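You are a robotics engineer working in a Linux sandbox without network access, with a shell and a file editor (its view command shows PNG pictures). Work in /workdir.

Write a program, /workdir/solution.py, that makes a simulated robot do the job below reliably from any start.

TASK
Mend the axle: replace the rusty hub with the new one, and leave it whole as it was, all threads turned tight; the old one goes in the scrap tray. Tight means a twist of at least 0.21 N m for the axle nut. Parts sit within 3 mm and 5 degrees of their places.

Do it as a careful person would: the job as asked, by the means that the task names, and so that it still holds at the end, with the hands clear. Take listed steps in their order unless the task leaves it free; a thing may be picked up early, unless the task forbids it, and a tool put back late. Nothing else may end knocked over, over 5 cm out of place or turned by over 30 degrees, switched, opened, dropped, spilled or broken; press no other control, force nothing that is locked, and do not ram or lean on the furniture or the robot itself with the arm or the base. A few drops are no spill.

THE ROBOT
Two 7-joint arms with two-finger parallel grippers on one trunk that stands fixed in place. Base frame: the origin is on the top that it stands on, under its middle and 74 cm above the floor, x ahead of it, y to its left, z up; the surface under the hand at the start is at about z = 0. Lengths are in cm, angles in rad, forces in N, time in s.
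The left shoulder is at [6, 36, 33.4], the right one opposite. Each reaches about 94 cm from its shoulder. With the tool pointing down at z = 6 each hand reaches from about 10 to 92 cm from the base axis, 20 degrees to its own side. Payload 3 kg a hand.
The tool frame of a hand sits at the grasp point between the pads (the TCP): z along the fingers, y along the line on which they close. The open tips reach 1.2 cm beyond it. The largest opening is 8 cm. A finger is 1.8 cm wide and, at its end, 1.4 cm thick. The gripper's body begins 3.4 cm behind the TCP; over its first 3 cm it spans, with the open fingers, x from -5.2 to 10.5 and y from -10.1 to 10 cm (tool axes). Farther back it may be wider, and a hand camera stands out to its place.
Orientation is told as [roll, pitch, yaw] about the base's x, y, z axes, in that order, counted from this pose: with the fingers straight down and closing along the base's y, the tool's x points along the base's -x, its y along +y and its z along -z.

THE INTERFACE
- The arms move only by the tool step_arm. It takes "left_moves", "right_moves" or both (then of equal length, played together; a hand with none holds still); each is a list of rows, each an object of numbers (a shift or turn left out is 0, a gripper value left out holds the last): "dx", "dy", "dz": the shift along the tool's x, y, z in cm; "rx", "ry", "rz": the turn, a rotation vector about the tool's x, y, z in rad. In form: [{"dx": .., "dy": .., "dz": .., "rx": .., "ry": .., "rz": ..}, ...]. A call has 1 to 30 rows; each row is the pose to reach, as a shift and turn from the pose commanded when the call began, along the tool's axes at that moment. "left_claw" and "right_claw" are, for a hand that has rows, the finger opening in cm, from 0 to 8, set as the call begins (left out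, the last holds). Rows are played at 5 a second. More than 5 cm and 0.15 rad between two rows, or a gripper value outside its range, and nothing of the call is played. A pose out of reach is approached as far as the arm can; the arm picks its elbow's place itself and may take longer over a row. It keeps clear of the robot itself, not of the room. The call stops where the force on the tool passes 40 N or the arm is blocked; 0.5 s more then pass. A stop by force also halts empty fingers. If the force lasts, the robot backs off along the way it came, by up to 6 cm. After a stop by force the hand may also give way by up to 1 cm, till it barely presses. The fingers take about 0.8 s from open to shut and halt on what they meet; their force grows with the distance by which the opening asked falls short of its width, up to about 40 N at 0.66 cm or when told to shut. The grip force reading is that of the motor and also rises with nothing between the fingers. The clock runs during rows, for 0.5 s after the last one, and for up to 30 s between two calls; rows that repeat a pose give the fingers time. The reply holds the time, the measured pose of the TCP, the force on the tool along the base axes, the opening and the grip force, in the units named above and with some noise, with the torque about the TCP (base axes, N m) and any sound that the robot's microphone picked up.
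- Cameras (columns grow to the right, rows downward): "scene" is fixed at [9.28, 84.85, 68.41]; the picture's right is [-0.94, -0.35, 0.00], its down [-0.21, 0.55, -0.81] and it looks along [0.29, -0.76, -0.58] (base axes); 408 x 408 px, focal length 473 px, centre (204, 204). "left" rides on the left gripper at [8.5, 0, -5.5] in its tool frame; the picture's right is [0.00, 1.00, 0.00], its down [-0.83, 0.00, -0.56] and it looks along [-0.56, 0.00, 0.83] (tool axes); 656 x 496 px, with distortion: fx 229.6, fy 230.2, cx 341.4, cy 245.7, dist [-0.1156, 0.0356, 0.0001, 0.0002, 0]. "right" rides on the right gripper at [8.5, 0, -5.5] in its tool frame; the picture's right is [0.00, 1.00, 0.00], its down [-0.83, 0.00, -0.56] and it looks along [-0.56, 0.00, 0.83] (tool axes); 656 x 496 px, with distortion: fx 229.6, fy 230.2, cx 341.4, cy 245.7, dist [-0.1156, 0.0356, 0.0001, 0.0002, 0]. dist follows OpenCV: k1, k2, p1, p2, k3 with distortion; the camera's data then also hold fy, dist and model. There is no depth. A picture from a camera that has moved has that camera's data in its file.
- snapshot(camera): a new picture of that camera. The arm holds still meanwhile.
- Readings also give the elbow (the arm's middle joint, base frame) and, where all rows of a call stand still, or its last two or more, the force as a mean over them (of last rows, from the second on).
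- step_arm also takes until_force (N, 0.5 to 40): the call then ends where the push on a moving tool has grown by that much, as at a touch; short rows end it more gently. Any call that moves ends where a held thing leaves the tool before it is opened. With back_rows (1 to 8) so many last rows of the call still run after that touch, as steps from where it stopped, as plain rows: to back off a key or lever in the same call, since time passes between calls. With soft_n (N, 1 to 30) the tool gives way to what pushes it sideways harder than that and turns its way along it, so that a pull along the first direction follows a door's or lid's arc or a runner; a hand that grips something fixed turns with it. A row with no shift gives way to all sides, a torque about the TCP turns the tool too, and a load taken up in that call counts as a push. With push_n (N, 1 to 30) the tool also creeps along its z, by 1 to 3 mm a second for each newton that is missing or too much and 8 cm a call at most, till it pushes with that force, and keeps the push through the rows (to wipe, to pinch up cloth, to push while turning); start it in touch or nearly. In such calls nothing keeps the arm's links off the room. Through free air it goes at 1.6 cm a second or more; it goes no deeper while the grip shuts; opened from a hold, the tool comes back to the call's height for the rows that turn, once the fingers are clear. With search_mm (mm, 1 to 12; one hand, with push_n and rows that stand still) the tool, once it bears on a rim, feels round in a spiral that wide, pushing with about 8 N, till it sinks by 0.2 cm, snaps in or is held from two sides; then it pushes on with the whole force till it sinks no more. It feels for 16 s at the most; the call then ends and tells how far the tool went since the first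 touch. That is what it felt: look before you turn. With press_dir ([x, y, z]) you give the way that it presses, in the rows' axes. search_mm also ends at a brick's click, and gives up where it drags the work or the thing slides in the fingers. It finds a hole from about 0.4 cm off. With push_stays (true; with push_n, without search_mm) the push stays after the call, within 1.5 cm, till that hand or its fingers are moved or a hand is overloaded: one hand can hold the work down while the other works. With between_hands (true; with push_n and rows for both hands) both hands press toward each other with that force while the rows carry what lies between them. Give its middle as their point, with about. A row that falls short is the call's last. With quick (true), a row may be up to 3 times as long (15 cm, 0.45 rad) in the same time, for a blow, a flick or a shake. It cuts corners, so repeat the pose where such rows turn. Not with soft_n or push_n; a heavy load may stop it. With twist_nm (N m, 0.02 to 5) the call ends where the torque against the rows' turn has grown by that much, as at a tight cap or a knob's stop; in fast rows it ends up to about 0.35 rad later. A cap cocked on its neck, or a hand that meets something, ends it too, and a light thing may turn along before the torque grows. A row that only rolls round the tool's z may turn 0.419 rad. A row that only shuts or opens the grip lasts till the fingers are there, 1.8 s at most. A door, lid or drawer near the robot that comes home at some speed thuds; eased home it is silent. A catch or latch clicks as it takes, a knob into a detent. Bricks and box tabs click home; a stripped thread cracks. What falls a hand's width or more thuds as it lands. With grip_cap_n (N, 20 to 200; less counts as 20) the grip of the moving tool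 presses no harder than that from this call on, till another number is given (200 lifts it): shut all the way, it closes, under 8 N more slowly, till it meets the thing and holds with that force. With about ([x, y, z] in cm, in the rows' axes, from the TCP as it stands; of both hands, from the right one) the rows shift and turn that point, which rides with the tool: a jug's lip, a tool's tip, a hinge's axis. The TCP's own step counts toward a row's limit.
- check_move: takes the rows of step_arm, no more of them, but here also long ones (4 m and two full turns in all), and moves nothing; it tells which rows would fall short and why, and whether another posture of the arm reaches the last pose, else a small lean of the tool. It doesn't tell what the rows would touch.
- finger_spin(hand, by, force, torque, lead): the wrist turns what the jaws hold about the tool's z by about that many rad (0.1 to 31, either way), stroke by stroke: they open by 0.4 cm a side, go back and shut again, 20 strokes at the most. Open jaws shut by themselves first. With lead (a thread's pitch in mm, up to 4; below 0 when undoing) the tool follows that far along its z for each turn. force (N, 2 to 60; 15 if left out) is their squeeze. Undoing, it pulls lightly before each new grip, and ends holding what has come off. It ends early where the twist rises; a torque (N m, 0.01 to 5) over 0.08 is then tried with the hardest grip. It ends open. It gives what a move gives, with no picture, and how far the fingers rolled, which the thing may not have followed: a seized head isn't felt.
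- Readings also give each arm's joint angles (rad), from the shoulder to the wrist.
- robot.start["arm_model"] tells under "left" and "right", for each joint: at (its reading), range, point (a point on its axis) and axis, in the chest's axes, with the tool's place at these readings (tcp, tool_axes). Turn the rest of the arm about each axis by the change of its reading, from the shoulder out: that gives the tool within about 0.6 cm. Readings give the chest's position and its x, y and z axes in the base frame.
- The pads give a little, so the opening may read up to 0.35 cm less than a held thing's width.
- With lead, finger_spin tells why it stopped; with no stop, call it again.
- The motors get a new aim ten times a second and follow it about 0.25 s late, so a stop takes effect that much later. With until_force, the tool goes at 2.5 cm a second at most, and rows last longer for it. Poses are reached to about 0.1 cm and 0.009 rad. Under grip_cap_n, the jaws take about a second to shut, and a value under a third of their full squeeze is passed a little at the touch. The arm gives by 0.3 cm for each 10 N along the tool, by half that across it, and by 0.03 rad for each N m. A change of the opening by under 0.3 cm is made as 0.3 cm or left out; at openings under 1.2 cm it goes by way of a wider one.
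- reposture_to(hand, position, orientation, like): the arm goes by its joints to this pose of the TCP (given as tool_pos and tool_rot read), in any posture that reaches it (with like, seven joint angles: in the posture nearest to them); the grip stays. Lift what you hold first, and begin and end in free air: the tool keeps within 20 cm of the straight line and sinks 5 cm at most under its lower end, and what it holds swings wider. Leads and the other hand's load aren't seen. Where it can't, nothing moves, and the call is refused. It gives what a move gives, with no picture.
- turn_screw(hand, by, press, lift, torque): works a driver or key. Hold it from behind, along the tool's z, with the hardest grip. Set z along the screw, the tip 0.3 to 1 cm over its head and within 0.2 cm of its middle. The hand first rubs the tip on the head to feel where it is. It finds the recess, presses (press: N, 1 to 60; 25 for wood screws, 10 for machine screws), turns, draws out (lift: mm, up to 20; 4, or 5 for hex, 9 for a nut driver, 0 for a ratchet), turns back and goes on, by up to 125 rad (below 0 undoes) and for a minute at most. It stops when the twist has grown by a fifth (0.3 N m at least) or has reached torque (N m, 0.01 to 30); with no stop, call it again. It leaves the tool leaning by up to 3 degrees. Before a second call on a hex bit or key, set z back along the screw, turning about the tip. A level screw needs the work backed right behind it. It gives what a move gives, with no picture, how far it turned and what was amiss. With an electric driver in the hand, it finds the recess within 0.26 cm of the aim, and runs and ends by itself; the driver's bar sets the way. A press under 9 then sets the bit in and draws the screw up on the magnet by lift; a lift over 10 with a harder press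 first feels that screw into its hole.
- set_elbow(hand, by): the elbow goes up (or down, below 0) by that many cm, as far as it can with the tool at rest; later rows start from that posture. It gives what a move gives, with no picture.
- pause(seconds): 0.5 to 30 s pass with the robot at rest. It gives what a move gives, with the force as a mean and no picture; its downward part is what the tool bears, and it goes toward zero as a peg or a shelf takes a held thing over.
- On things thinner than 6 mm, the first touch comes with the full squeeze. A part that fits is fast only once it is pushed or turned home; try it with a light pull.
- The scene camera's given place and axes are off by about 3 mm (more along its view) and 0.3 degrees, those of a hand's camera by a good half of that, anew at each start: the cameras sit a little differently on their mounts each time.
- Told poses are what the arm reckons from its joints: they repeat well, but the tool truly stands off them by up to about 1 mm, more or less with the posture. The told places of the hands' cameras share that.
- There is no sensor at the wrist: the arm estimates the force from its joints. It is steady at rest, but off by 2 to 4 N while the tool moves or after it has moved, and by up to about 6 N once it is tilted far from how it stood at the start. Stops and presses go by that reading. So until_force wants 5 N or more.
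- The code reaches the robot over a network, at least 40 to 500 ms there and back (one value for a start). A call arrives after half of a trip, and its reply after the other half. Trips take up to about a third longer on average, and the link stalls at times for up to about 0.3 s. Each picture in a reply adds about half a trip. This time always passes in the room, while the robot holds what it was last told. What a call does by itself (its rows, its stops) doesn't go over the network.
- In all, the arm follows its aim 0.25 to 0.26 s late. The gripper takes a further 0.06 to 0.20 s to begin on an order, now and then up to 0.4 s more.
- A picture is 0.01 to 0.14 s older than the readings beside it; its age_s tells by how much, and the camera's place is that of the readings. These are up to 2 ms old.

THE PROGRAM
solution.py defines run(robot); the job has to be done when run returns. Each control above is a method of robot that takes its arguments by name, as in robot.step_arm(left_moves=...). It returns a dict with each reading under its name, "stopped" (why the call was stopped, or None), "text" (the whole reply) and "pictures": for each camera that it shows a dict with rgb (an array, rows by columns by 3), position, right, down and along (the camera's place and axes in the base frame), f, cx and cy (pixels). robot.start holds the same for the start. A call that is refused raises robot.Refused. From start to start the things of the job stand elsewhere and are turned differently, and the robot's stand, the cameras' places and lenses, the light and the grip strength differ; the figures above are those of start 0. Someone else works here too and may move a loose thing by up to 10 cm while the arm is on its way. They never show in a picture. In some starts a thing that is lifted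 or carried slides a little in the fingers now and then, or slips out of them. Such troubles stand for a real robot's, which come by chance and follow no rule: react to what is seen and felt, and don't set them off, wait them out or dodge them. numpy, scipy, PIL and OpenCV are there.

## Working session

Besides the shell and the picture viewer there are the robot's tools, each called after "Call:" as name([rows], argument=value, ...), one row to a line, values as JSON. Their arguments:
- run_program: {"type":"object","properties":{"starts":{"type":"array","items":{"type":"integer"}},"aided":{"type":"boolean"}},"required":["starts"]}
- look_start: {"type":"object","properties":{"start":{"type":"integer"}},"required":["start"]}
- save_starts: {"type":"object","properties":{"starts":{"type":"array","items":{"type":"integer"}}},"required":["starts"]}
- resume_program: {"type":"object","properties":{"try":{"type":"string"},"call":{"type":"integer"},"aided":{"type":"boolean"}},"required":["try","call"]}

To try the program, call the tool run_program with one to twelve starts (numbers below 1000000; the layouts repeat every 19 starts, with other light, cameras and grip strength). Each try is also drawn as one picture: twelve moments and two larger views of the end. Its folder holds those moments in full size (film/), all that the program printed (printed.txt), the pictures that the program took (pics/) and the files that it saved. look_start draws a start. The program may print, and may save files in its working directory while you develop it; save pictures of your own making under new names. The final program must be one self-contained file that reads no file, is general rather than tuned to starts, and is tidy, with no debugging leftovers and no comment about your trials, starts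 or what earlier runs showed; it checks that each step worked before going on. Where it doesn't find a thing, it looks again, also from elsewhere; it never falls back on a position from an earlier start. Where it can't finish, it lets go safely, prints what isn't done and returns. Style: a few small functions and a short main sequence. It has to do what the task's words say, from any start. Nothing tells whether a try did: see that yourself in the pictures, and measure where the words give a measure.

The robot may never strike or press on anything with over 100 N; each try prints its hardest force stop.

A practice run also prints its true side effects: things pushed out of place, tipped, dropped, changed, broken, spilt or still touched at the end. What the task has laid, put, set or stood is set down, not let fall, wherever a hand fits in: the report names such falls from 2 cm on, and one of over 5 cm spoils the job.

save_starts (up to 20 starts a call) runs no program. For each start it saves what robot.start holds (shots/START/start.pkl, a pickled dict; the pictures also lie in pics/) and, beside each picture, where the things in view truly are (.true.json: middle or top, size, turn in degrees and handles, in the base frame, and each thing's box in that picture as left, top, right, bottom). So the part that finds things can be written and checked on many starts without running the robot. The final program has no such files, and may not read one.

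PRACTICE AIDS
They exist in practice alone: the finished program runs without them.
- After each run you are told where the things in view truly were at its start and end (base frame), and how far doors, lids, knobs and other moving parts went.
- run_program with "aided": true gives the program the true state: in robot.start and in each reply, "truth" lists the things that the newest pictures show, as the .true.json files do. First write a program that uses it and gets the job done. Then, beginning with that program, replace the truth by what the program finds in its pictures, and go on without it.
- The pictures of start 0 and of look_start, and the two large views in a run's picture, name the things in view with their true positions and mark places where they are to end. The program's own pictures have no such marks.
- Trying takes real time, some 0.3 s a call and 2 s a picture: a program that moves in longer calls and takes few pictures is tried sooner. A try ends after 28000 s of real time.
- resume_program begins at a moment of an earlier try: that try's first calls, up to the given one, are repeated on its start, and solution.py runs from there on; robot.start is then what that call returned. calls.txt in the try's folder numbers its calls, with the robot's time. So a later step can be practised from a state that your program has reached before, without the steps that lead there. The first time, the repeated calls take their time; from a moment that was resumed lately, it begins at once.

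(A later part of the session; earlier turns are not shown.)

Call:
run_program(starts=[57,59], aided=true)

```text
start 57: the program crashed; ended at 91 s after 42 calls; force stops 0; side effects: wh new is still touched; picture: runs/029_start57/film.png
truly, at the start (base frame, cm): new hub middle [38.3, 37.5, 2.6], turned 101.0 degrees; dust cap middle [35.0, 14.0, 13.7], turned -90.0 degrees; rusty hub middle [35.0, 14.0, 8.8], turned -90.0 degrees; scrap tray top [26.4, -10.0, 0.4], turned -105.0 degrees; wheel hub leaflet middle [62.7, 27.0, 13.3], turned -88.0 degrees; rust loosener can middle [68.0, -29.0, 11.0], turned -110.0 degrees
truly, at the end (base frame, cm): new hub middle [48.6, -6.1, 13.4], turned -68.0 degrees; dust cap middle [35.0, 14.0, 13.7], turned -90.0 degrees; rusty hub middle [35.0, 14.0, 8.8], turned -90.0 degrees; scrap tray top [26.4, -10.0, 0.4], turned -105.0 degrees; wheel hub leaflet middle [62.7, 27.0, 13.3], turned -88.0 degrees; scrap tray middle [26.4, -10.0, 1.8], turned -105.0 degrees; rust loosener can middle [68.0, -29.0, 11.0], turned -110.0 degrees; brake cleaner can middle [69.0, -38.0, 9.8], turned -78.0 degrees
Traceback (most recent call last):
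  File "solution.py", line 1233, in run
    try: _run(_Robot(robot))
         ~~~~^^^^^^^^^^^^^^^
  File "solution.py", line 1243, in _run
    job.travel(tool_pose(spot + 16 * UP, h.yaw_at(spot), 0)); h.go(tool_pose(spot + 11 * UP, h.yaw_at(spot), 1.0)); h.go(tool_pose(spot + 11 * UP, h.yaw_at(spot), 1.7))
                                                              ~~~~^^^^^^^^^^^^^^^^^^^^^^^^^^^^^^^^^^^^^^^^^^^^^^^^
  File "solution.py", line 491, in go
    raise Setback("the arm did not get there")
<run_path>.Setback: the arm did not get there

start 59: the program crashed; ended at 97 s after 43 calls; force stops 1, the hardest at 58 N; side effects: wh new is still touched; picture: runs/029_start59/film.png
truly, at the start (base frame, cm): new hub middle [39.6, 33.0, 2.6], turned -24.0 degrees; dust cap middle [35.0, 9.0, 13.7], turned -90.0 degrees; rusty hub middle [35.0, 9.0, 8.8], turned -90.0 degrees; scrap tray top [42.3, -19.9, 0.4], turned -56.0 degrees; wheel hub leaflet middle [62.2, 38.3, 13.3], turned -91.0 degrees; scrap tray middle [42.3, -19.9, 1.8], turned -56.0 degrees
truly, at the end (base frame, cm): new hub middle [54.8, 0.2, 12.1], turned -110.0 degrees; dust cap middle [35.0, 9.0, 13.7], turned -90.0 degrees; rusty hub middle [35.0, 9.0, 8.8], turned -90.0 degrees; scrap tray top [42.3, -19.9, 0.4], turned -56.0 degrees; scrap tray middle [42.3, -19.9, 1.8], turned -56.0 degrees; wheel hub leaflet middle [62.2, 38.3, 13.3], turned -91.0 degrees
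Traceback (most recent call last):
  File "solution.py", line 1233, in run
    try: _run(_Robot(robot))
         ~~~~^^^^^^^^^^^^^^^
  File "solution.py", line 1243, in _run
    job.travel(tool_pose(spot + 16 * UP, h.yaw_at(spot), 0)); h.go(tool_pose(spot + 11 * UP, h.yaw_at(spot), 1.0)); h.go(tool_pose(spot + 11 * UP, h.yaw_at(spot), 1.7))
                                                              ~~~~^^^^^^^^^^^^^^^^^^^^^^^^^^^^^^^^^^^^^^^^^^^^^^^^
  File "solution.py", line 489, in go
    raise Setback(f"the arm was stopped ({self.stopped})")
<run_path>.Setback: the arm was stopped (stopped in row 16 (right hand): the force on the tool passed its limit at 58 N (the readings are from after the stop) (hand on the other arm); the commanded pose is now the measured one)
```

```bash
cd /workdir && wc -l src/*.py && cat src/a_see.py
```

```text
  373 src/a_see.py
  163 src/b_move.py
  221 src/c_bench.py
  406 src/d_job.py
   37 src/x_capdata.py
   14 src/x_data.py
   11 src/x_flip.py
   12 src/x_hub.py
   19 src/y_drops.py
   71 src/z_debug.py
 1327 total
"""Mend the axle: strip it, scrap the rusty hub and build it up again on the new one.

One arm works at a time, guided by its own camera. Lengths are in cm, angles in rad.
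A pose is a 4 x 4 matrix; a part's own frame has its origin in the middle of its underside.
"""
from collections import namedtuple
from contextlib import suppress
from itertools import islice, product

import cv2
import numpy as np
from scipy import ndimage
from scipy.optimize import least_squares
from scipy.spatial.transform import Rotation

UP = np.array([0.0, 0.0, 1.0])


class Setback(Exception):
    """A step did not work and can be tried again."""


class GiveUp(Exception):
    """The job cannot be finished."""


# ---------------------------------------------------------------- poses

def pose(position=(0, 0, 0), turn=(0, 0, 0)):
    """The pose with this position and rotation vector."""
    matrix = np.eye(4)
    matrix[:3, :3] = Rotation.from_rotvec(turn).as_matrix()
    matrix[:3, 3] = position
    return matrix


def tool_pose(position, yaw, lean=0.0, roll=0.0):
    """A pose of the hand; a lean raises the camera's side."""
    matrix = pose(position)
    matrix[:3, :3] = Rotation.from_euler("xyz", [roll, lean, yaw]).as_matrix() * [-1, 1, -1]
    return matrix


def shifted(matrix, shift):
    return pose(shift) @ matrix


def difference(start, end):
    """The shift and the rotation vector from one pose to the other."""
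    turn = Rotation.from_matrix(end[:3, :3] @ start[:3, :3].T).as_rotvec()
    return np.r_[end[:3, 3] - start[:3, 3], turn]


def blend(start, end, share):
    """The pose that lies this share of the way from start to end."""
    change = share * difference(np.eye(4), np.linalg.inv(start) @ end)
    return start @ pose(change[:3], change[3:])


def moved(matrix, points):
    return np.asarray(points) @ matrix[:3, :3].T + matrix[:3, 3]


def heading(vector):
    return np.arctan2(vector[1], vector[0])


def wrapped(angle, period=2 * np.pi):
    return (angle + period / 2) % period - period / 2


def grid(*axes):
    return np.stack(np.meshgrid(*axes, indexing="ij"), -1).reshape(-1, len(axes))


def ring(radius, z, angles, sides=0):
    """Points on a circle, or on a polygon with a flat that far out along x."""
    if sides:
        radius = radius / np.cos(wrapped(angles, 2 * np.pi / sides))
    return np.c_[radius * np.cos(angles), radius * np.sin(angles), np.full(len(angles), z)]


def around(count):
    return (np.arange(count) + 0.5) * 2 * np.pi / count


# ---------------------------------------------------------------- the things

Solid = namedtuple("Solid", "radius low high sides at bore", defaults=[0, (0, 0), -np.inf])
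Rim = namedtuple("Rim", "radius z sides at", defaults=[0, (0, 0)])
Shape = namedtuple("Shape", "solids rims colour skin period")

STUDS = grid([-3.54, 3.54], [-3.54, 3.54])
HUB_SOLIDS = [Solid(2.6, 0, 5.2), Solid(6.1, 1.8, 2.6)] + [Solid(0.55, 2.6, 4.4, at=at) for at in STUDS]
HUB_RIMS = ([Rim(6.1, 2.6), Rim(2.6, 0), Rim(1.25, 0)] + [Rim(r, 5.2) for r in (2.6, 2.22, 1.85, 1.25)]
            + [Rim(0.55, 4.4, at=at) for at in STUDS])
SHAPES = {
    "axle": Shape([Solid(7.5, 0, 0.8, 4), Solid(7.4, 4.2, 4.9), Solid(2.0, 0, 6.2), Solid(1.2, 0, 10.6),
                   Solid(1.0, 0, 13.3), Solid(0.42, 0, 15.2)],
                  [Rim(7.5, 0.8, 4), Rim(7.4, 4.93), Rim(2.0, 6.2)], "rust", Rim(8.5, 0.8), np.pi / 2),
    "rusty hub": Shape(HUB_SOLIDS, HUB_RIMS, "rust", Rim(4.4, 2.6), np.pi / 2),
    "new hub": Shape(HUB_SOLIDS, HUB_RIMS, "grey", Rim(4.0, 2.6), np.pi / 2),
    "spacer": Shape([Solid(1.8, 0, 0.9)], [Rim(1.8, 0), Rim(1.8, 0.9), Rim(1.07, 0.9)],
                    "grey", Rim(1.4, 0.45), 0),
    "nut": Shape([Solid(1.5, 0, 1.3, 6)], [Rim(1.5, 0.1, 6), Rim(1.5, 1.3, 6), Rim(1.0, 1.4)],
                 "yellow", Rim(1.25, 0.7), np.pi / 3),
    "cap": Shape([Solid(2.35, 0, 3.9), Solid(2.2, 0, 4.27)], [Rim(2.12, 0.03), Rim(2.55, 0.35), Rim(2.35, 3.9), Rim(2.2, 4.27)],
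                 "grey", Rim(1.2, 2.15), 0),
    "tray": Shape([Solid(9.5, 0, 0.4, 4), Solid(9.5, 0, 3.5, 4, bore=9.1)], [Rim(9.5, 3.5, 4)],
                  "yellow", Rim(8.5, 2.0, 4), np.pi / 2),
}


def rim_points(rim, angles):
    return ring(rim.radius, rim.z, angles, rim.sides) + np.r_[rim.at, 0]


def distance_to(things, points):
    """How far each point lies outside the nearest of these things (below 0: inside)."""
    nearest = np.full(points.shape[:-1], np.inf)
    for name, place in things.items():
        x, y, z = np.moveaxis(moved(np.linalg.inv(place), points), -1, 0)
        for solid in SHAPES[name].solids:
            out = np.hypot(x - solid.at[0], y - solid.at[1])
            if solid.sides:
                out = out * np.cos(wrapped(np.arctan2(y, x), 2 * np.pi / solid.sides))
            out = np.maximum(out - solid.radius, solid.bore - out)
            over = np.maximum(solid.low - z, z - solid.high)
            gap = np.where((out > 0) & (over > 0), np.hypot(out, over), np.maximum(out, over))
            nearest = np.minimum(nearest, gap)
    return nearest


def unhidden(points, eye, things):
    """Which of the points the eye sees past these things."""
    towards = (eye - points) / np.linalg.norm(eye - points, axis=1, keepdims=True)
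    return (distance_to(things, points[:, None] + towards[:, None] * np.geomspace(0.2, 12, 20)[:, None]) > -0.04).all(1)


def outline(name, things, eye, spacing, gleams=(-0.5, 0, 0.5)):
    """Pairs of close points along those edges of a thing that the eye sees, in the thing's frame.

    The cap's wall also shows by its flanks and, where it faces up, by gleams that run along it.
    """
    shape, place, pairs = SHAPES[name], things[name], []
    for rim in shape.rims:
        angles = around(12 * int(np.clip(rim.radius / spacing / 2, 1, 6)))
        pairs.append(np.stack([rim_points(rim, angles + d) for d in (0, 0.01)], 1))
    wall, seen_from = shape.solids[0], moved(np.linalg.inv(place), eye)
    if name == "cap" and np.hypot(*seen_from[:2]) > 2 * wall.radius:
        flank = np.arccos(wall.radius / np.hypot(*seen_from[:2]))
        angles = heading(seen_from) + np.r_[-flank, flank, gleams * int(abs(place[2, 2]) < 0.5)]
        for z in np.arange(wall.low + 0.8, wall.high, spacing):
            pairs.append(np.stack([ring(wall.radius, z + d, angles) for d in (0, 0.02)], 1))
    pairs = np.concatenate(pairs)
    return pairs[unhidden(moved(place, pairs[:, 0]), eye, things)]


# ---------------------------------------------------------------- pictures

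class View:
    """A picture of the hand's camera, with its colours and edges."""

    def __init__(self, picture, opening, mount, white):
        self.picture, self.opening, self.mount = picture, opening, mount
        self.eye = np.array(picture["position"])
        self.axes = np.array([picture["right"], picture["down"], picture["along"]])
        rgb = picture["rgb"].astype(np.float32) / np.float32(white)
        red, green, blue = cv2.split(cv2.GaussianBlur(rgb, (0, 0), 1.0) + 4)
        warmth = (red - blue) / (red + blue)
        table = (warmth < -0.08) & (warmth > -0.45) & (blue > green) & (green > 1.08 * red)
        self.layers = {"table": table, "grey": ~table & (abs(warmth) < 0.22),
                       "rust": (warmth > 0.22) & (2 * green < red + blue),
                       "yellow": (warmth > 0.22) & (2 * green >= red + blue)}
        self.layers["hollow"] = self.layers["grey"] & (green < 0.9 * np.median(green[:300]))
        self.tone = cv2.GaussianBlur(np.sqrt(rgb), (0, 0), 0.8)
        du, dv = (cv2.Scharr(self.tone, -1, *order, scale=1 / 32) for order in ((1, 0), (0, 1)))
        uu, vv, uv = (cv2.GaussianBlur(p.sum(2), (0, 0), 1.0) for p in (du * du, dv * dv, du * dv))
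        self.slant = ((uu - vv + 2j * uv) / (uu + vv + 0.15)).astype(np.complex64)

    def project(self, points, mount=None):
        """The pixels of these points, and whether they are in the picture and clear of the hand."""
        mount = self.mount if mount is None else mount
        x, y, depth = np.moveaxis(moved(pose(mount[:3], mount[3:]), (points - self.eye) @ self.axes.T), -1, 0)
        x, y = x / np.maximum(depth, 0.1), y / np.maximum(depth, 0.1)
        lens, square = self.picture, x * x + y * y
        k1, k2, p1, p2, k3 = lens["dist"]
        gain = 1 + square * (k1 + square * (k2 + square * k3))
        u = lens["f"] * (x * gain + 2 * p1 * x * y + p2 * (square + 2 * x * x)) + lens["cx"]
        v = lens["fy"] * (y * gain + 2 * p2 * x * y + p1 * (square + 2 * y * y)) + lens["cy"]
        rows, columns = self.slant.shape
        inner, outer = (self.opening / 2 - 0.2) / 10.8, (self.opening / 2 + 1.9) * (0.075 + 0.11 * y)
        hand = (y > 0.68) | ((y > 0.22) & (abs(x) > inner) & (abs(x) < outer + 0.25 * (y - 0.22)))
        shown = (depth > 1) & (square < 4) & (u > 2) & (u < columns - 3) & (v > 2) & (v < rows - 3) & ~hand
        return u + 1j * v, shown

    def read(self, layer, points):
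        """A layer's values at these points, and where they are known."""
        pixels, shown = self.project(points)
        pixels = np.where(shown, pixels + 0.5 + 0.5j, 0)
        return layer[pixels.imag.astype(int), pixels.real.astype(int)] * shown, shown

    def edge_match(self, pairs):
        """Near 1 where the picture has an edge along a pair of points, around 0 elsewhere."""
        along = np.diff(self.project(pairs)[0])[..., 0]
        slant, shown = self.read(self.slant, pairs[..., 0, :])
        return -(slant * np.exp(-2j * np.angle(along))).real, shown

    def edges_near(self, pairs, reach):
        """The strongest edge across each pair: which pairs have one, its pixel and its normal."""
        pixels, shown = self.project(pairs)
        normals = 1j * np.exp(1j * np.angle(pixels[:, 1] - pixels[:, 0]))
        steps = np.arange(-reach - 0.5, reach + 0.6, 0.25)
        line = pixels[:, :1] + normals[:, None] * steps
        tones = np.stack([ndimage.map_coordinates(channel, [line.imag, line.real], order=1, mode="nearest")
                          for channel in cv2.split(self.tone)], -1)
        rise = ndimage.gaussian_filter1d(np.linalg.norm(tones[:, 4:] - tones[:, :-4], axis=2), 1.5, mode="nearest")
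        best = rise.argmax(1)
        found = shown[:, 0] & (best > 0) & (best < rise.shape[1] - 1) & (rise.max(1) > 0.3)
        return found, (pixels[:, 0] + normals * steps[2:-2][best])[found], normals[found]


def share(readings):
    """The mean of what several views read, along the last axis; what is mostly unseen counts less."""
    total = sum(values.sum(-1) for values, _ in readings)
    count = sum(shown.sum(-1) for _, shown in readings)
    return total / np.maximum(count, 0.6 * readings[0][1].shape[-1] * min(len(readings), 2) + 1e-9)


def colour_share(name, place, views, shifts=np.zeros(3)):
    """How much of a thing at this place, or shifted from it, shows the thing's colour."""
    shape = SHAPES[name]
    skin = moved(place, rim_points(shape.skin, around(8))) + shifts[..., None, :]
    if name == "cap":  # its sides mirror the table
        skin = skin + 1.9 * UP
    return share([view.read(view.layers[shape.colour], skin) for view in views])


def ends_match(place, views):
    """From -1 to 1: whether those ends of the cap that are seen look hollow at its mouth alone."""
    signs = [0.0]
    for view, (z, outward) in product(views, ((0, -1), (4.3, 1))):
        sight = moved(np.linalg.inv(place), view.eye) - z * UP
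        if outward * sight[2] > 0.2 * np.linalg.norm(sight):
            hollow, shown = view.read(view.layers["hollow"], moved(place, ring(1.2, z, around(8))))
            signs.extend(outward * (1 - 2.0 * hollow[shown]))
    return np.mean(signs)


def edge_share(name, things, views, shifts=np.zeros(3)):
    """How well the pictures show the outline of a thing at its place, or shifted from it."""
    outlines = [moved(things[name], outline(name, things, view.eye, 0.5)) for view in views]
    readings = [view.edge_match(pairs + shifts[..., None, None, :]) for view, pairs in zip(views, outlines)]
    count = sum(shown.sum(-1) for _, shown in readings)
    return sum(values.sum(-1) for values, _ in readings) / np.maximum(count, 20 * len(views))


def shows_through(name, place, others, views):
    """How well the pictures show those edges of the other things that a thing at this place would hide."""
    values = [np.zeros(5 * len(views))]
    for view, other in product(views, others):
        pairs = moved(others[other], outline(other, others, view.eye, 0.2, ()))
        match, shown = view.edge_match(pairs[~unhidden(pairs[:, 0], view.eye, {name: place})])
        values.append(match[shown])
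    return np.concatenate(values).mean()


def fit(names, things, views, spread, mount_spread=None):
    """Move the named things as one till their edges lie on those in the pictures.

    spread says how far off they may be: across their axis, along it and in tilt. With mount_spread
    the camera's mount is corrected as well. Returns the new places.
    """
    first, mount, (across, along, tilt) = things[names[0]], views[0].mount, spread
    scales = np.r_[across, across, along, tilt, tilt, 0.1 * bool(SHAPES[names[0]].period), mount_spread or []]
    relative = {name: np.linalg.inv(first) @ things[name] for name in names}
    start, values = mount.copy(), np.zeros(len(scales))

    def state(values):
        change = values * scales
        return first @ pose(change[:3], change[3:6]), start + change[6:] if mount_spread else start

    def misfit(values):
        place, mounted = state(values)
        gaps = [((view.project(moved(place, points), mounted)[0] - pixels) / normals).real
                for view, points, pixels, normals in sightings]
        gaps = np.concatenate(gaps)
        return np.r_[np.sign(gaps) * np.sqrt(np.log1p((gaps / 0.5) ** 2)) * 0.5, values]

    places = {name: things[name] for name in names}
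    for reach in (4, 2.5, 1.5, 1.5):
        sightings = []
        for view in views:
            pairs = np.concatenate([moved(relative[name], outline(name, things | places, view.eye, 0.2, ()))
                                    for name in names])
            found, pixels, normals = view.edges_near(moved(places[names[0]], pairs), reach)
            sightings.append((view, pairs[found, 0], pixels, normals))
        values = least_squares(misfit, values, max_nfev=12).x
        place, mount[:] = state(values)
        places = {name: place @ relative[name] for name in names}
    return places


def best_shift(name, things, views, shifts):
    """The thing's place, shifted to where its outline matches best."""
    return shifted(things[name], shifts[edge_share(name, things, views, shifts).argmax()])


def best_turn(name, things, views):
    """The thing's place, turned about its own axis to where its outline matches best."""
    period = SHAPES[name].period
    turns = [things[name] @ pose(turn=angle * UP) for angle in np.arange(-period / 2, period / 2, 0.05)]
    return max(turns, key=lambda turn: edge_share(name, things | {name: turn}, views), default=things[name])


def matches(name, rest, spots, views):
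    """How well the pictures show a thing that lies in this way, at each of the spots."""
    colour, scores = colour_share(name, rest, views, spots), np.zeros(len(spots))
    likely = np.argsort(-colour)[:min(3000, max(1, np.sum(colour > 0.4)))]
    eyes = [view.eye - spots[0] if np.ptp(spots[:, 0]) < 10 else 100 * UP for view in views]
    readings = [view.edge_match(moved(rest, outline(name, {name: rest}, eye, 0.7)) + spots[likely, None, None])
                for view, eye in zip(views, eyes)]
    scores[likely] = share(readings) * np.minimum(colour[likely] / 0.7, 1)
    return scores


def search(name, rests, spots, views):
    """The best place among the spots for each of these ways to lie, the likeliest first."""
    scores = np.array([matches(name, rest, spots, views) for rest in rests])
    return [shifted(rests[way], spots[scores[way].argmax()]) for way in np.argsort(-scores.max(1))]


class Room:
    """Where the table is bare, and what else stands on it.

    Space is empty above every point behind which some picture shows the table or a known thing.
    """

    CORNER, SIZE = np.array([-8, -55, 0]), (92, 130, 46)

    def __init__(self, views, things):
        cells = grid(*map(np.arange, self.SIZE)) + self.CORNER
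        empty = np.any([view.read(self.open_ground(view, things), cells)[0] for view in views], 0).reshape(self.SIZE)
        empty[..., 29] = True
        heights, table = empty.argmax(2), np.zeros(self.SIZE[:2], np.uint8)
        cv2.fillConvexPoly(table, cv2.convexHull(cv2.findNonZero(np.uint8(heights == 0))), 1)
        covered = ndimage.binary_opening(ndimage.binary_erosion(table, iterations=2) & (heights > 0))
        self.gaps = ndimage.distance_transform_edt(np.arange(self.SIZE[2]) >= (heights * covered)[..., None])
        self.bare = ndimage.distance_transform_edt(table & ~covered)

    @staticmethod
    def open_ground(view, things):
        ground = cv2.morphologyEx(np.uint8(view.layers["table"]), cv2.MORPH_OPEN, np.ones((5, 5)))
        for name, place in things.items():
            for solid in SHAPES[name].solids:
                hull = [ring(solid.radius + 1.2, z, around(24), solid.sides) for z in (solid.low, solid.high + 2)]
                pixels, shown = view.project(moved(place, np.concatenate(hull)))
                if shown.any():
                    cv2.fillConvexPoly(ground, cv2.convexHull(np.int32(np.c_[pixels.real, pixels.imag][shown])), 1)
        return ground

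    def gap(self, points):
        """The distance from these points to the nearest obstacle."""
        return ndimage.map_coordinates(self.gaps, np.moveaxis(points - self.CORNER, -1, 0), order=1, mode="nearest")

    def in_sight(self, points, eye):
        """Whether the eye sees these points well clear of all obstacles."""
        rays = points[..., None, :] + np.linspace(0, 0.8, 16)[:, None] * (eye - points)[..., None, :]
        return self.gap(rays).min(-1) > 2

    def bare_around(self, points):
        """How far the table is bare around these points."""
        return ndimage.map_coordinates(self.bare, (points - self.CORNER)[:, :2].T, order=1)
```

```bash
cd /workdir && cat src/b_move.py src/c_bench.py
```

```text
# ---------------------------------------------------------------- the arms

WRIST_MIDDLE = -0.785  # of the last joint's range
ROW_KEYS = ("dx", "dy", "dz", "rx", "ry", "rz")


def angles_of(tool):
    """Yaw, lean and roll of a hand's pose."""
    return Rotation.from_matrix(tool[:3, :3] * [-1, 1, -1]).as_euler("xyz")[::-1]


def between(start, end, step, turn=0.12, yaw_near=0.0):
    """Evenly spaced poses of the hand after start, up to end; the yaw turns by about yaw_near."""
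    first, last = (np.r_[tool[:3, 3], angles_of(tool)] for tool in (start, end))
    change = last - first
    change[3] = yaw_near + wrapped(change[3] - yaw_near)
    count = int(np.ceil(max(np.linalg.norm(change[:3]) / step, np.linalg.norm(change[3:]) / turn, 1)))
    return [tool_pose(values[:3], *values[3:]) for values in np.linspace(first, first + change, count + 1)[1:]]


class Hand:
    """One arm with its camera, moved by poses in the base frame: pose is the measured one, aimed the commanded."""

    def __init__(self, robot, side):
        self.robot, self.side, self.sign = robot, side, 1 if side == "left" else -1
        self.shoulder = np.array([6.0, 36.0 * self.sign, 33.4])
        self.rest = tool_pose((32, 60 * self.sign, 48), 0.7 * self.sign)
        self.mount = np.zeros(6)  # how far the camera sits off its told place
        self.white = np.median(robot.start["pictures"][side]["rgb"][450:, 150:500], (0, 1))  # the gripper's body
        self.heard = []
        self.note(robot.start)

    def note(self, reply):
        roll, lean, yaw = reply[f"{self.side}_tool_rot"]
        self.aimed = self.pose = tool_pose(reply[f"{self.side}_tool_pos"], yaw, lean, roll)
        self.opening, self.elbow = reply[f"{self.side}_opening"], np.array(reply[f"{self.side}_elbow"])
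        self.joints = np.array(reply[f"{self.side}_joint angles"])
        self.stopped = reply.get("stopped") or ""
        self.heard += [line for line in reply.get("text", "").splitlines() if line.startswith("heard")]

    def look(self):
        picture = self.robot.snapshot(camera=self.side)["pictures"][self.side]
        return View(picture, self.opening, self.mount, self.white / self.white[1])

    def span(self, points):
        """How far out from the shoulder these points lie."""
        return np.linalg.norm((points - self.shoulder)[..., :2], axis=-1)

    def yaw_at(self, point, twist=0.0):
        """The hand's yaw at this point with the last joint at this angle."""
        return heading(point - self.shoulder) + self.sign * twist

    def twist_at(self, tool):
        """The last joint's angle at this pose."""
        turn = self.sign * (angles_of(tool)[0] - self.yaw_at(tool[:3, 3]))
        return WRIST_MIDDLE + wrapped(turn - WRIST_MIDDLE)

    def wrist_at(self, tool):
        """Where the forearm ends at this pose."""
        behind = moved(tool, (0, 0, -21))
        inward = np.cross(tool[:3, 2], np.cross(self.shoulder - behind, tool[:3, 2]))
        return behind + 8.8 * inward / np.linalg.norm(inward)

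    def strain(self, tool):
        """How awkward a pose is: the elbow folded or stretched, the wrist straight, or the hand far round."""
        arm, twist = self.wrist_at(tool) - self.shoulder, self.twist_at(tool)
        reach, outward = np.linalg.norm(arm), arm[:2] / np.linalg.norm(arm[:2])
        slope = np.arcsin(arm[2] / reach) - np.arccos(np.clip((reach ** 2 + 475) / (78.6 * reach), -1, 1)) - 0.21
        bend = tool[:3, 2] @ np.r_[np.sin(slope) * outward, -np.cos(slope)]
        return (0.3 * max(0, 28 - reach, reach - 64) + 4 * max(0, 0.3 - bend)
                + 0.5 * abs(twist) + 3 * max(0, abs(twist - WRIST_MIDDLE) - 2.2) + 0.2 * abs(twist - self.joints[6]))

    def balls(self, tool, opening):
        """Centres and radii of balls that cover the fingers, the body, the camera and the wrist."""
        half = opening / 2
        balls = np.array([(0, half + 0.7, 0.3, 0.9), (0, half + 1.0, -1.3, 1.2), (0, half + 1.8, -3, 1.4),
                          (0, 0, -6.2, 2.8), (0, 3.6, -6.2, 2.8), (0, 7.3, -6.2, 2.8), (0, 6.5, -8.5, 3.4),
                          (-3, 0, -5.6, 2.3), (-3, 3.5, -5.6, 2.3), (-3, 7, -5.6, 2.3), (4.5, 0, -6, 2.6),
                          (8.3, 1.5, -5.7, 2.4), (0, 0, -13, 5.5), (0, 0, -19, 6), (0, 0, -25, 6)])
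        balls = np.unique(np.vstack([balls, balls * [1, -1, 1, 1]]), axis=0)
        return np.vstack([moved(tool, balls[:, :3]), self.wrist_at(tool)]), np.r_[balls[:, 3], 6]

    def route(self, target, step, turn=0.12):
        """Poses on the straight way to the target, turning the way that keeps the wrist in its range."""
        swing = wrapped(self.yaw_at(target[:3, 3]) - self.yaw_at(self.aimed[:3, 3]))
        return between(self.aimed, target, step, turn, swing + self.sign * (WRIST_MIDDLE - self.joints[6]))

    def moves(self, path):
        rows = [difference(np.eye(4), np.linalg.inv(self.aimed) @ tool) for tool in path]
        return {f"{self.side}_moves": [dict(zip(ROW_KEYS, map(float, row))) for row in rows]}

    def reaches(self, target, above):
        """Whether the arm gets above the target and from there down to it."""
        path = self.route(shifted(target, above * UP), 25, 0.8) + [target]
        return "every row is in reach" in self.robot.check_move(**self.moves(path))["text"]

    def play(self, path, **options):
        """Play poses as rows. Returns False if the arm stopped on the way."""
        for first in range(0, len(path), 24):
            rows = path[first:first + 24]
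            self.note(self.robot.step_arm(**self.moves(rows), **options))
            if "left the tool" in self.stopped:
                raise Setback("it slipped out of the fingers")
            if self.stopped:
                return False
            if np.linalg.norm(difference(self.pose, rows[-1])[:3]) < 0.25:
                self.aimed = blend(rows[-1], self.pose, 0.3)
        return True

    def go(self, *stations, step=4.0):
        """Move through free air."""
        path = [tool for a, b in zip((self.aimed,) + stations, stations) for tool in between(a, b, step)]
        if not self.play(path + path[-1:]):
            raise Setback(f"the arm was stopped ({self.stopped})")
        if np.linalg.norm(difference(self.pose, stations[-1])[:3]) > 1.0:
            raise Setback("the arm did not get there")

    def aim(self, target):
        """Go to a pose close by, as exactly as the arm can."""
        for slack in (0.07, 0.11, 0.11):
            if np.linalg.norm(difference(self.pose, target) * [1, 1, 0.3, 4, 4, 2]) > slack:
                self.go(target, step=1.0)

    def raise_elbow(self):
        """Bring the elbow back up if it has swung out to a side."""
        sideways = np.cross(UP, self.wrist_at(self.pose) - self.shoulder)
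        if abs((self.elbow - self.shoulder) @ sideways) > 9 * np.linalg.norm(sideways):
            self.note(self.robot.set_elbow(hand=self.side, by=20))

    def untangle(self):
        """If the arm has wound itself up, take a plain posture high above the table."""
        if abs(self.joints[2]) > 1.4 or abs(self.joints[4]) > 1.9:
            self.rise(max(42 - self.pose[2, 3], 0.1), step=4.0)
            self.note(self.robot.reposture_to(hand=self.side, position=[48, 36 * self.sign, 42],
                                              orientation=[0, 0, 0], like=[0, -0.2, 0, 2.1, 0, 1.25, 0]))

    def rise(self, height, step=2.0):
        self.go(shifted(self.aimed, height * UP), step=step)

    def lower(self, z, step=0.3):
        """Go straight down to this height or till something is touched. Returns True at a touch."""
        path = between(self.aimed, shifted(self.aimed, (z - self.aimed[2, 3]) * UP), step)
        return not self.play(path + path[-1:], until_force=8)

    def press(self, force, rows=2, **options):
        """Push straight down with this force."""
        down = self.pose[:3, :3].T @ -UP
        self.play([self.aimed] * rows, push_n=force, press_dir=[float(v) for v in down], **options)
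        self.aimed = self.pose

    def jaws(self, opening):
        self.play([self.aimed], **{f"{self.side}_claw": float(min(opening, 8))})

    def spin(self, way, till, **options):
        """Turn the nut between the fingers down (1) or up (-1) its thread, till the arm tells this reason."""
        for _ in range(6):
            self.note(self.robot.finger_spin(hand=self.side, by=25 * way, force=30, lead=1.5 * way, **options))
            if self.stopped:
                break
        if till not in self.stopped:
            raise Setback(f"it does not turn as it should ({self.stopped or 'no end'})")


# ---------------------------------------------------------------- what is where

Part = namedtuple("Part", "seat grip height lean either_way")
HUB = Part(seat=6.2, grip=4.75, height=5.2, lean=0.65, either_way=False)  # the lean keeps the palm off the axle
PARTS = {"cap": Part(11.5, 2.7, 4.4, 0.0, False), "nut": Part(12.3, 1.4, 1.4, 0.0, True),
         "spacer": Part(11.4, 1.38, 0.9, 0.0, True), "rusty hub": HUB._replace(either_way=True), "new hub": HUB}
LEAST_MATCH = {"cap": 0.42, "nut": 0.5, "spacer": 0.42, "rusty hub": 0.3, "new hub": 0.4, "tray": 0.5}
AXLE_TIP, THREAD_START, TRAY_FLOOR = 15.2, 13.3, 0.4
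LEANS = (-0.4, 0.9)  # as far as the hand can lean close to the table
TABLE = grid(np.arange(0, 80, 0.5), np.arange(-55, 70, 0.5), [0.0])


def middle(name, place):
    return moved(place, max(solid.high for solid in SHAPES[name].solids) / 2 * UP)


def hull(name, place, count=None):
    """Points on the corners of a thing, or of its first so many solids."""
    return moved(place, np.concatenate([rim_points(Rim(solid.radius, z, solid.sides, solid.at), around(24))
                                        for solid in SHAPES[name].solids[:count] for z in (solid.low, solid.high)]))


def radius_of(name):
    return np.ptp(hull(name, pose())[:, 0]) / 2


def width(name, grip):
    """How wide a part is between the fingers, when it lies like this in the hand's frame."""
    return np.ptp(hull(name, grip, 1)[:, 1])


def resting(name, place, spot):
    """A thing that is turned like this, let down with its middle over the spot."""
    return shifted(place, spot - np.r_[middle(name, place)[:2], hull(name, place)[:, 2].min()])


def tilt_of(place):
    return np.arccos(np.clip(place[2, 2], -1, 1))


def upright(place):
    return tilt_of(place) < 0.12


def propped(place):
    """Whether a part that is turned like this needs something to lean on."""
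    return abs(np.sin(2 * tilt_of(place))) > 0.24


def levelled(name, place):
    """A thing turned about its middle till it stands or lies level. The nut and the spacer have no wrong side."""
    tilt, axis = np.round(tilt_of(place) / (np.pi / 2)) * np.pi / 2, np.cross(UP, place[:3, 2])
    level = pose(turn=(tilt - tilt_of(place)) * axis / max(np.linalg.norm(axis), 1e-9)) @ place
    if tilt > 2 and name in ("nut", "spacer"):
        level = level @ pose(turn=(np.pi, 0, 0))
    return shifted(level, middle(name, place) - middle(name, level))


def settled(name, place):
    """How a part comes to rest when it is let go on a level top."""
    return resting(name, levelled(name, place), np.r_[middle(name, place)[:2], hull(name, place)[:, 2].min()])


def rests(name, leaning=True):
    """The ways in which a thing may lie, each with its middle over the origin."""
    ways = [pose(turn=yaw * UP) for yaw in np.arange(0, SHAPES[name].period + 0.01, 0.13)]
    tilts = [(np.pi / 2, 24)] + [(0.25, 8), (0.5, 12), (0.8, 12)] * leaning
    if name in ("cap", "rusty hub", "new hub"):
        ways += [way @ pose(turn=(0, np.pi, 0)) for way in ways]
    if name in PARTS:
        ways += [pose(turn=yaw * UP) @ pose(turn=(0, tilt, 0)) for tilt, count in tilts for yaw in around(count)]
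    return [resting(name, way, np.zeros(3)) for way in ways]


def grasps(name, place, ease=0.0, by_ends=False):
    """The hand's poses for taking a part. The fingers close level, across its axis or else on its ends.

    A toppled part is taken at a lean that leaves room for turning it upright; ease changes the lean.
    """
    part, tilt, yaw = PARTS[name], tilt_of(place), heading(place[:3, 2])
    if np.sin(tilt) < 0.12:
        lean = part.lean if tilt < 1 else 0 if part.lean else LEANS[1]
        ways = [(heading(place[:3, 1]) + turn, lean) for turn in np.arange(0, 6.28, SHAPES[name].period or np.pi / 8)]
    elif by_ends:
        ways = [(yaw + side * np.pi / 2, 0) for side in (1, -1) if np.sin(tilt) > 0.97]
    else:
        ways = [(yaw + turn, part.lean + np.cos(turn) * ahead) for turn in (0, np.pi)
                for ahead in [tilt] + [tilt - np.pi] * int(part.either_way and tilt > 1.3)]
    along = part.grip if tilt < 0.7 else part.height - part.grip if tilt > 2.4 else part.height / 2
    point, tools = moved(place, along * UP), []
    for yaw, lean in ways:
        lean = np.clip(np.clip(lean, *LEANS) + ease, *LEANS)
        lowest = hull(name, place)[:, 2].min() + 1.2 * np.cos(lean) + 0.9 * abs(np.sin(lean)) + 0.18
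        tools.append(tool_pose(np.r_[point[:2], max(point[2], lowest)], yaw, lean))
    return tools


class Bench(dict):
    """The places of the things of the job, by name, and the room around them."""

    room = None

    def others(self, *names):
        return {name: place for name, place in self.items() if name not in names}

    def over_axle(self, point, within=2.0):
        return "axle" in self and np.hypot(*(point - self["axle"][:3, 3])[:2]) < within and point[2] > HUB.seat - 0.5

    def on_axle(self, name):
        return self.over_axle(middle(name, self[name]))

    def stack(self):
        return ["axle"] + [name for name in PARTS if name in self and self.on_axle(name)]

    def seat(self, name):
        return self["axle"] @ pose(PARTS[name].seat * UP)

    def seated(self, name):
        return np.linalg.norm(difference(self[name], self.seat(name))[:3]) < 0.3 and upright(self[name])

    def in_tray(self, name):
        corners = moved(np.linalg.inv(self["tray"]), hull(name, self[name]))
        return abs(corners[:, :2]).max() < 9.2 and corners[:, 2].min() < 1

    def ledges(self, name):
        """Where a thing can come to lie: on the bare table, on the other things and along the axle."""
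        things, spots = self.others(name), [TABLE[self.room.bare_around(TABLE) > 0.5]]
        if name not in PARTS:
            return spots[0]
        for other, place in things.items():
            for solid in SHAPES[other].solids:
                if solid.radius > 3 and solid.bore < 0:
                    steps = np.arange(-solid.radius, solid.radius, 0.5)
                    spots.append(moved(place, grid(steps, steps, [solid.high])))
        spots, half, steps = np.concatenate(spots), PARTS[name].height / 2, np.arange(-1.2, 1.3, 0.4)
        threaded = moved(self["axle"], grid(steps, steps, np.arange(PARTS[name].seat, AXLE_TIP + 0.1, 0.3)))
        return np.vstack([spots[distance_to(things, spots + half * UP) > 0.8 * half], threaded])

    def possible(self, name, place):
        """Whether a thing can lie like this among the others."""
        gap = distance_to(self.others(name), hull(name, place)).min()
        return gap > -0.35 and (gap < 0.8 or not propped(place))

    def free_spots(self, name, hands):
        """A few spots on the table near the axle, with room for the fingers and for the palm of these hands."""
        spots, radius = TABLE[::7], radius_of(name)
        low = np.minimum(distance_to(self.others(name), spots + 2 * UP), self.room.bare_around(spots) - 2) - radius
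        high = np.minimum(distance_to(self.others(name), spots + 9 * UP), self.room.gap(spots + 9 * UP))
        merit = 3 * np.minimum(low, 2.5) + np.minimum(low, 6) + 0.7 * np.minimum(high, 12)
        merit += np.minimum(spots[:, 0] - 26, 0) - 0.3 * np.linalg.norm(spots - self["axle"][:3, 3], axis=1)
        for hand in hands:
            merit += np.minimum(14 - abs(hand.span(spots) - 53), 0)
        for _ in range(4):
            best = spots[merit.argmax()]
            merit[np.linalg.norm(spots - best, axis=1) < 8] = -np.inf
            yield best

    def refine(self, name, place, views, reach):
        """Move a thing from this place to where it matches the pictures. Returns how well it does, and the place."""
        things, steps = self | {name: place}, np.arange(-reach, reach + 0.01, 0.125)
        shifts, spread = grid(steps, steps, [0.0]), (0.3, 0.08, 0.0)
        if not upright(place):
            spread = (0.3, 0.3, 0.1 if propped(place) else 0.01)
        elif self.over_axle(place[:3, 3], 0.5):
            shifts, spread = grid([0.0], [0.0], steps), (0.1, 0.2, 0.03)
            things[name] = best_turn(name, things, views)
        things[name] = best_shift(name, things, views, shifts)
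        things[name] = best_turn(name, things, views)
        things |= fit([name], things, views, spread)
        match = edge_share(name, things, views) * min(colour_share(name, things[name], views) / 0.5, 1)
        match -= max(0, shows_through(name, things[name], self.others(name), views) - 0.3)
        return match, things[name] if propped(things[name]) else levelled(name, things[name])

    def measure(self, name, views, reach):
        """Correct a thing's place from pictures. Returns False if it isn't within reach of where it was."""
        match, place = self.refine(name, self[name], views, reach)
        if match < 0.75 * LEAST_MATCH[name]:
            return False
        self[name] = place
        return True

    def measure_axle(self, view, *without):
        """Correct the axle's place for the arm's present posture."""
        self.update(fit([name for name in self.stack() if name not in without], self, [view], (0.08, 0.02, 0.0)))

    def guesses(self, name, views, last, tried):
        """Untried spots where these pictures suggest a missing thing, the likeliest first."""
        spots, ways = self.ledges(name), rests(name)
        around_it, within = ring(radius_of(name) + 2, 0, around(8)), ring(radius_of(name) / 2, 0.5, around(8))
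        scores, counts = np.zeros((2, len(spots)))
        for view in views:
            ground = Room.open_ground(view, self)
            seen = self.room.in_sight(spots, view.eye) & (share([view.read(ground, spots[:, None] + around_it)]) > 0.4)
            likely = seen & (colour_share(name, ways[0], [view], spots) > 0.1)
            if likely.any():
                strange = 1 - share([view.read(ground, spots[likely, None] + within)])
                scores[likely] += np.max([matches(name, way, spots[likely], [view]) for way in ways], 0) * (1 + strange)
            counts += seen
        scores *= (1 + np.exp(-np.linalg.norm((spots - last)[:, :2], axis=1) / 12)) / (counts + 0.5)
        for spot in spots[np.argsort(-scores)[:np.sum(scores > 0.2)]]:
            if all(np.hypot(*(spot - other)[:2]) > 2.5 for other in tried):
                tried.append(spot)
                yield spot

    def recognise(self, name, near, views):
        """Work out how a missing thing would lie near this point. Returns how well that matches, and the place."""
        spots = self.ledges(name)
        spots = spots[np.linalg.norm((spots - near)[:, :2], axis=1) < 3]
        spots = (spots[:, None] + grid([0, 0.25], [0, 0.25], [0])).reshape(-1, 3)
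        likely = search(name, rests(name), spots, views) if len(spots) else []
        match, place = 0, None
        for leaning, count in ((False, 5), (True, 3)):
            for guess in [guess for guess in likely if propped(guess) == leaning][:count]:
                score, guess = self.refine(name, guess, views, 0.25)
                score -= 0.08 * propped(guess) + 0.15 * (not self.possible(name, guess))
                score += 0.15 * ends_match(guess, views) if name == "cap" else 0
                if score > match:
                    match, place = score, guess
        return match, place
```

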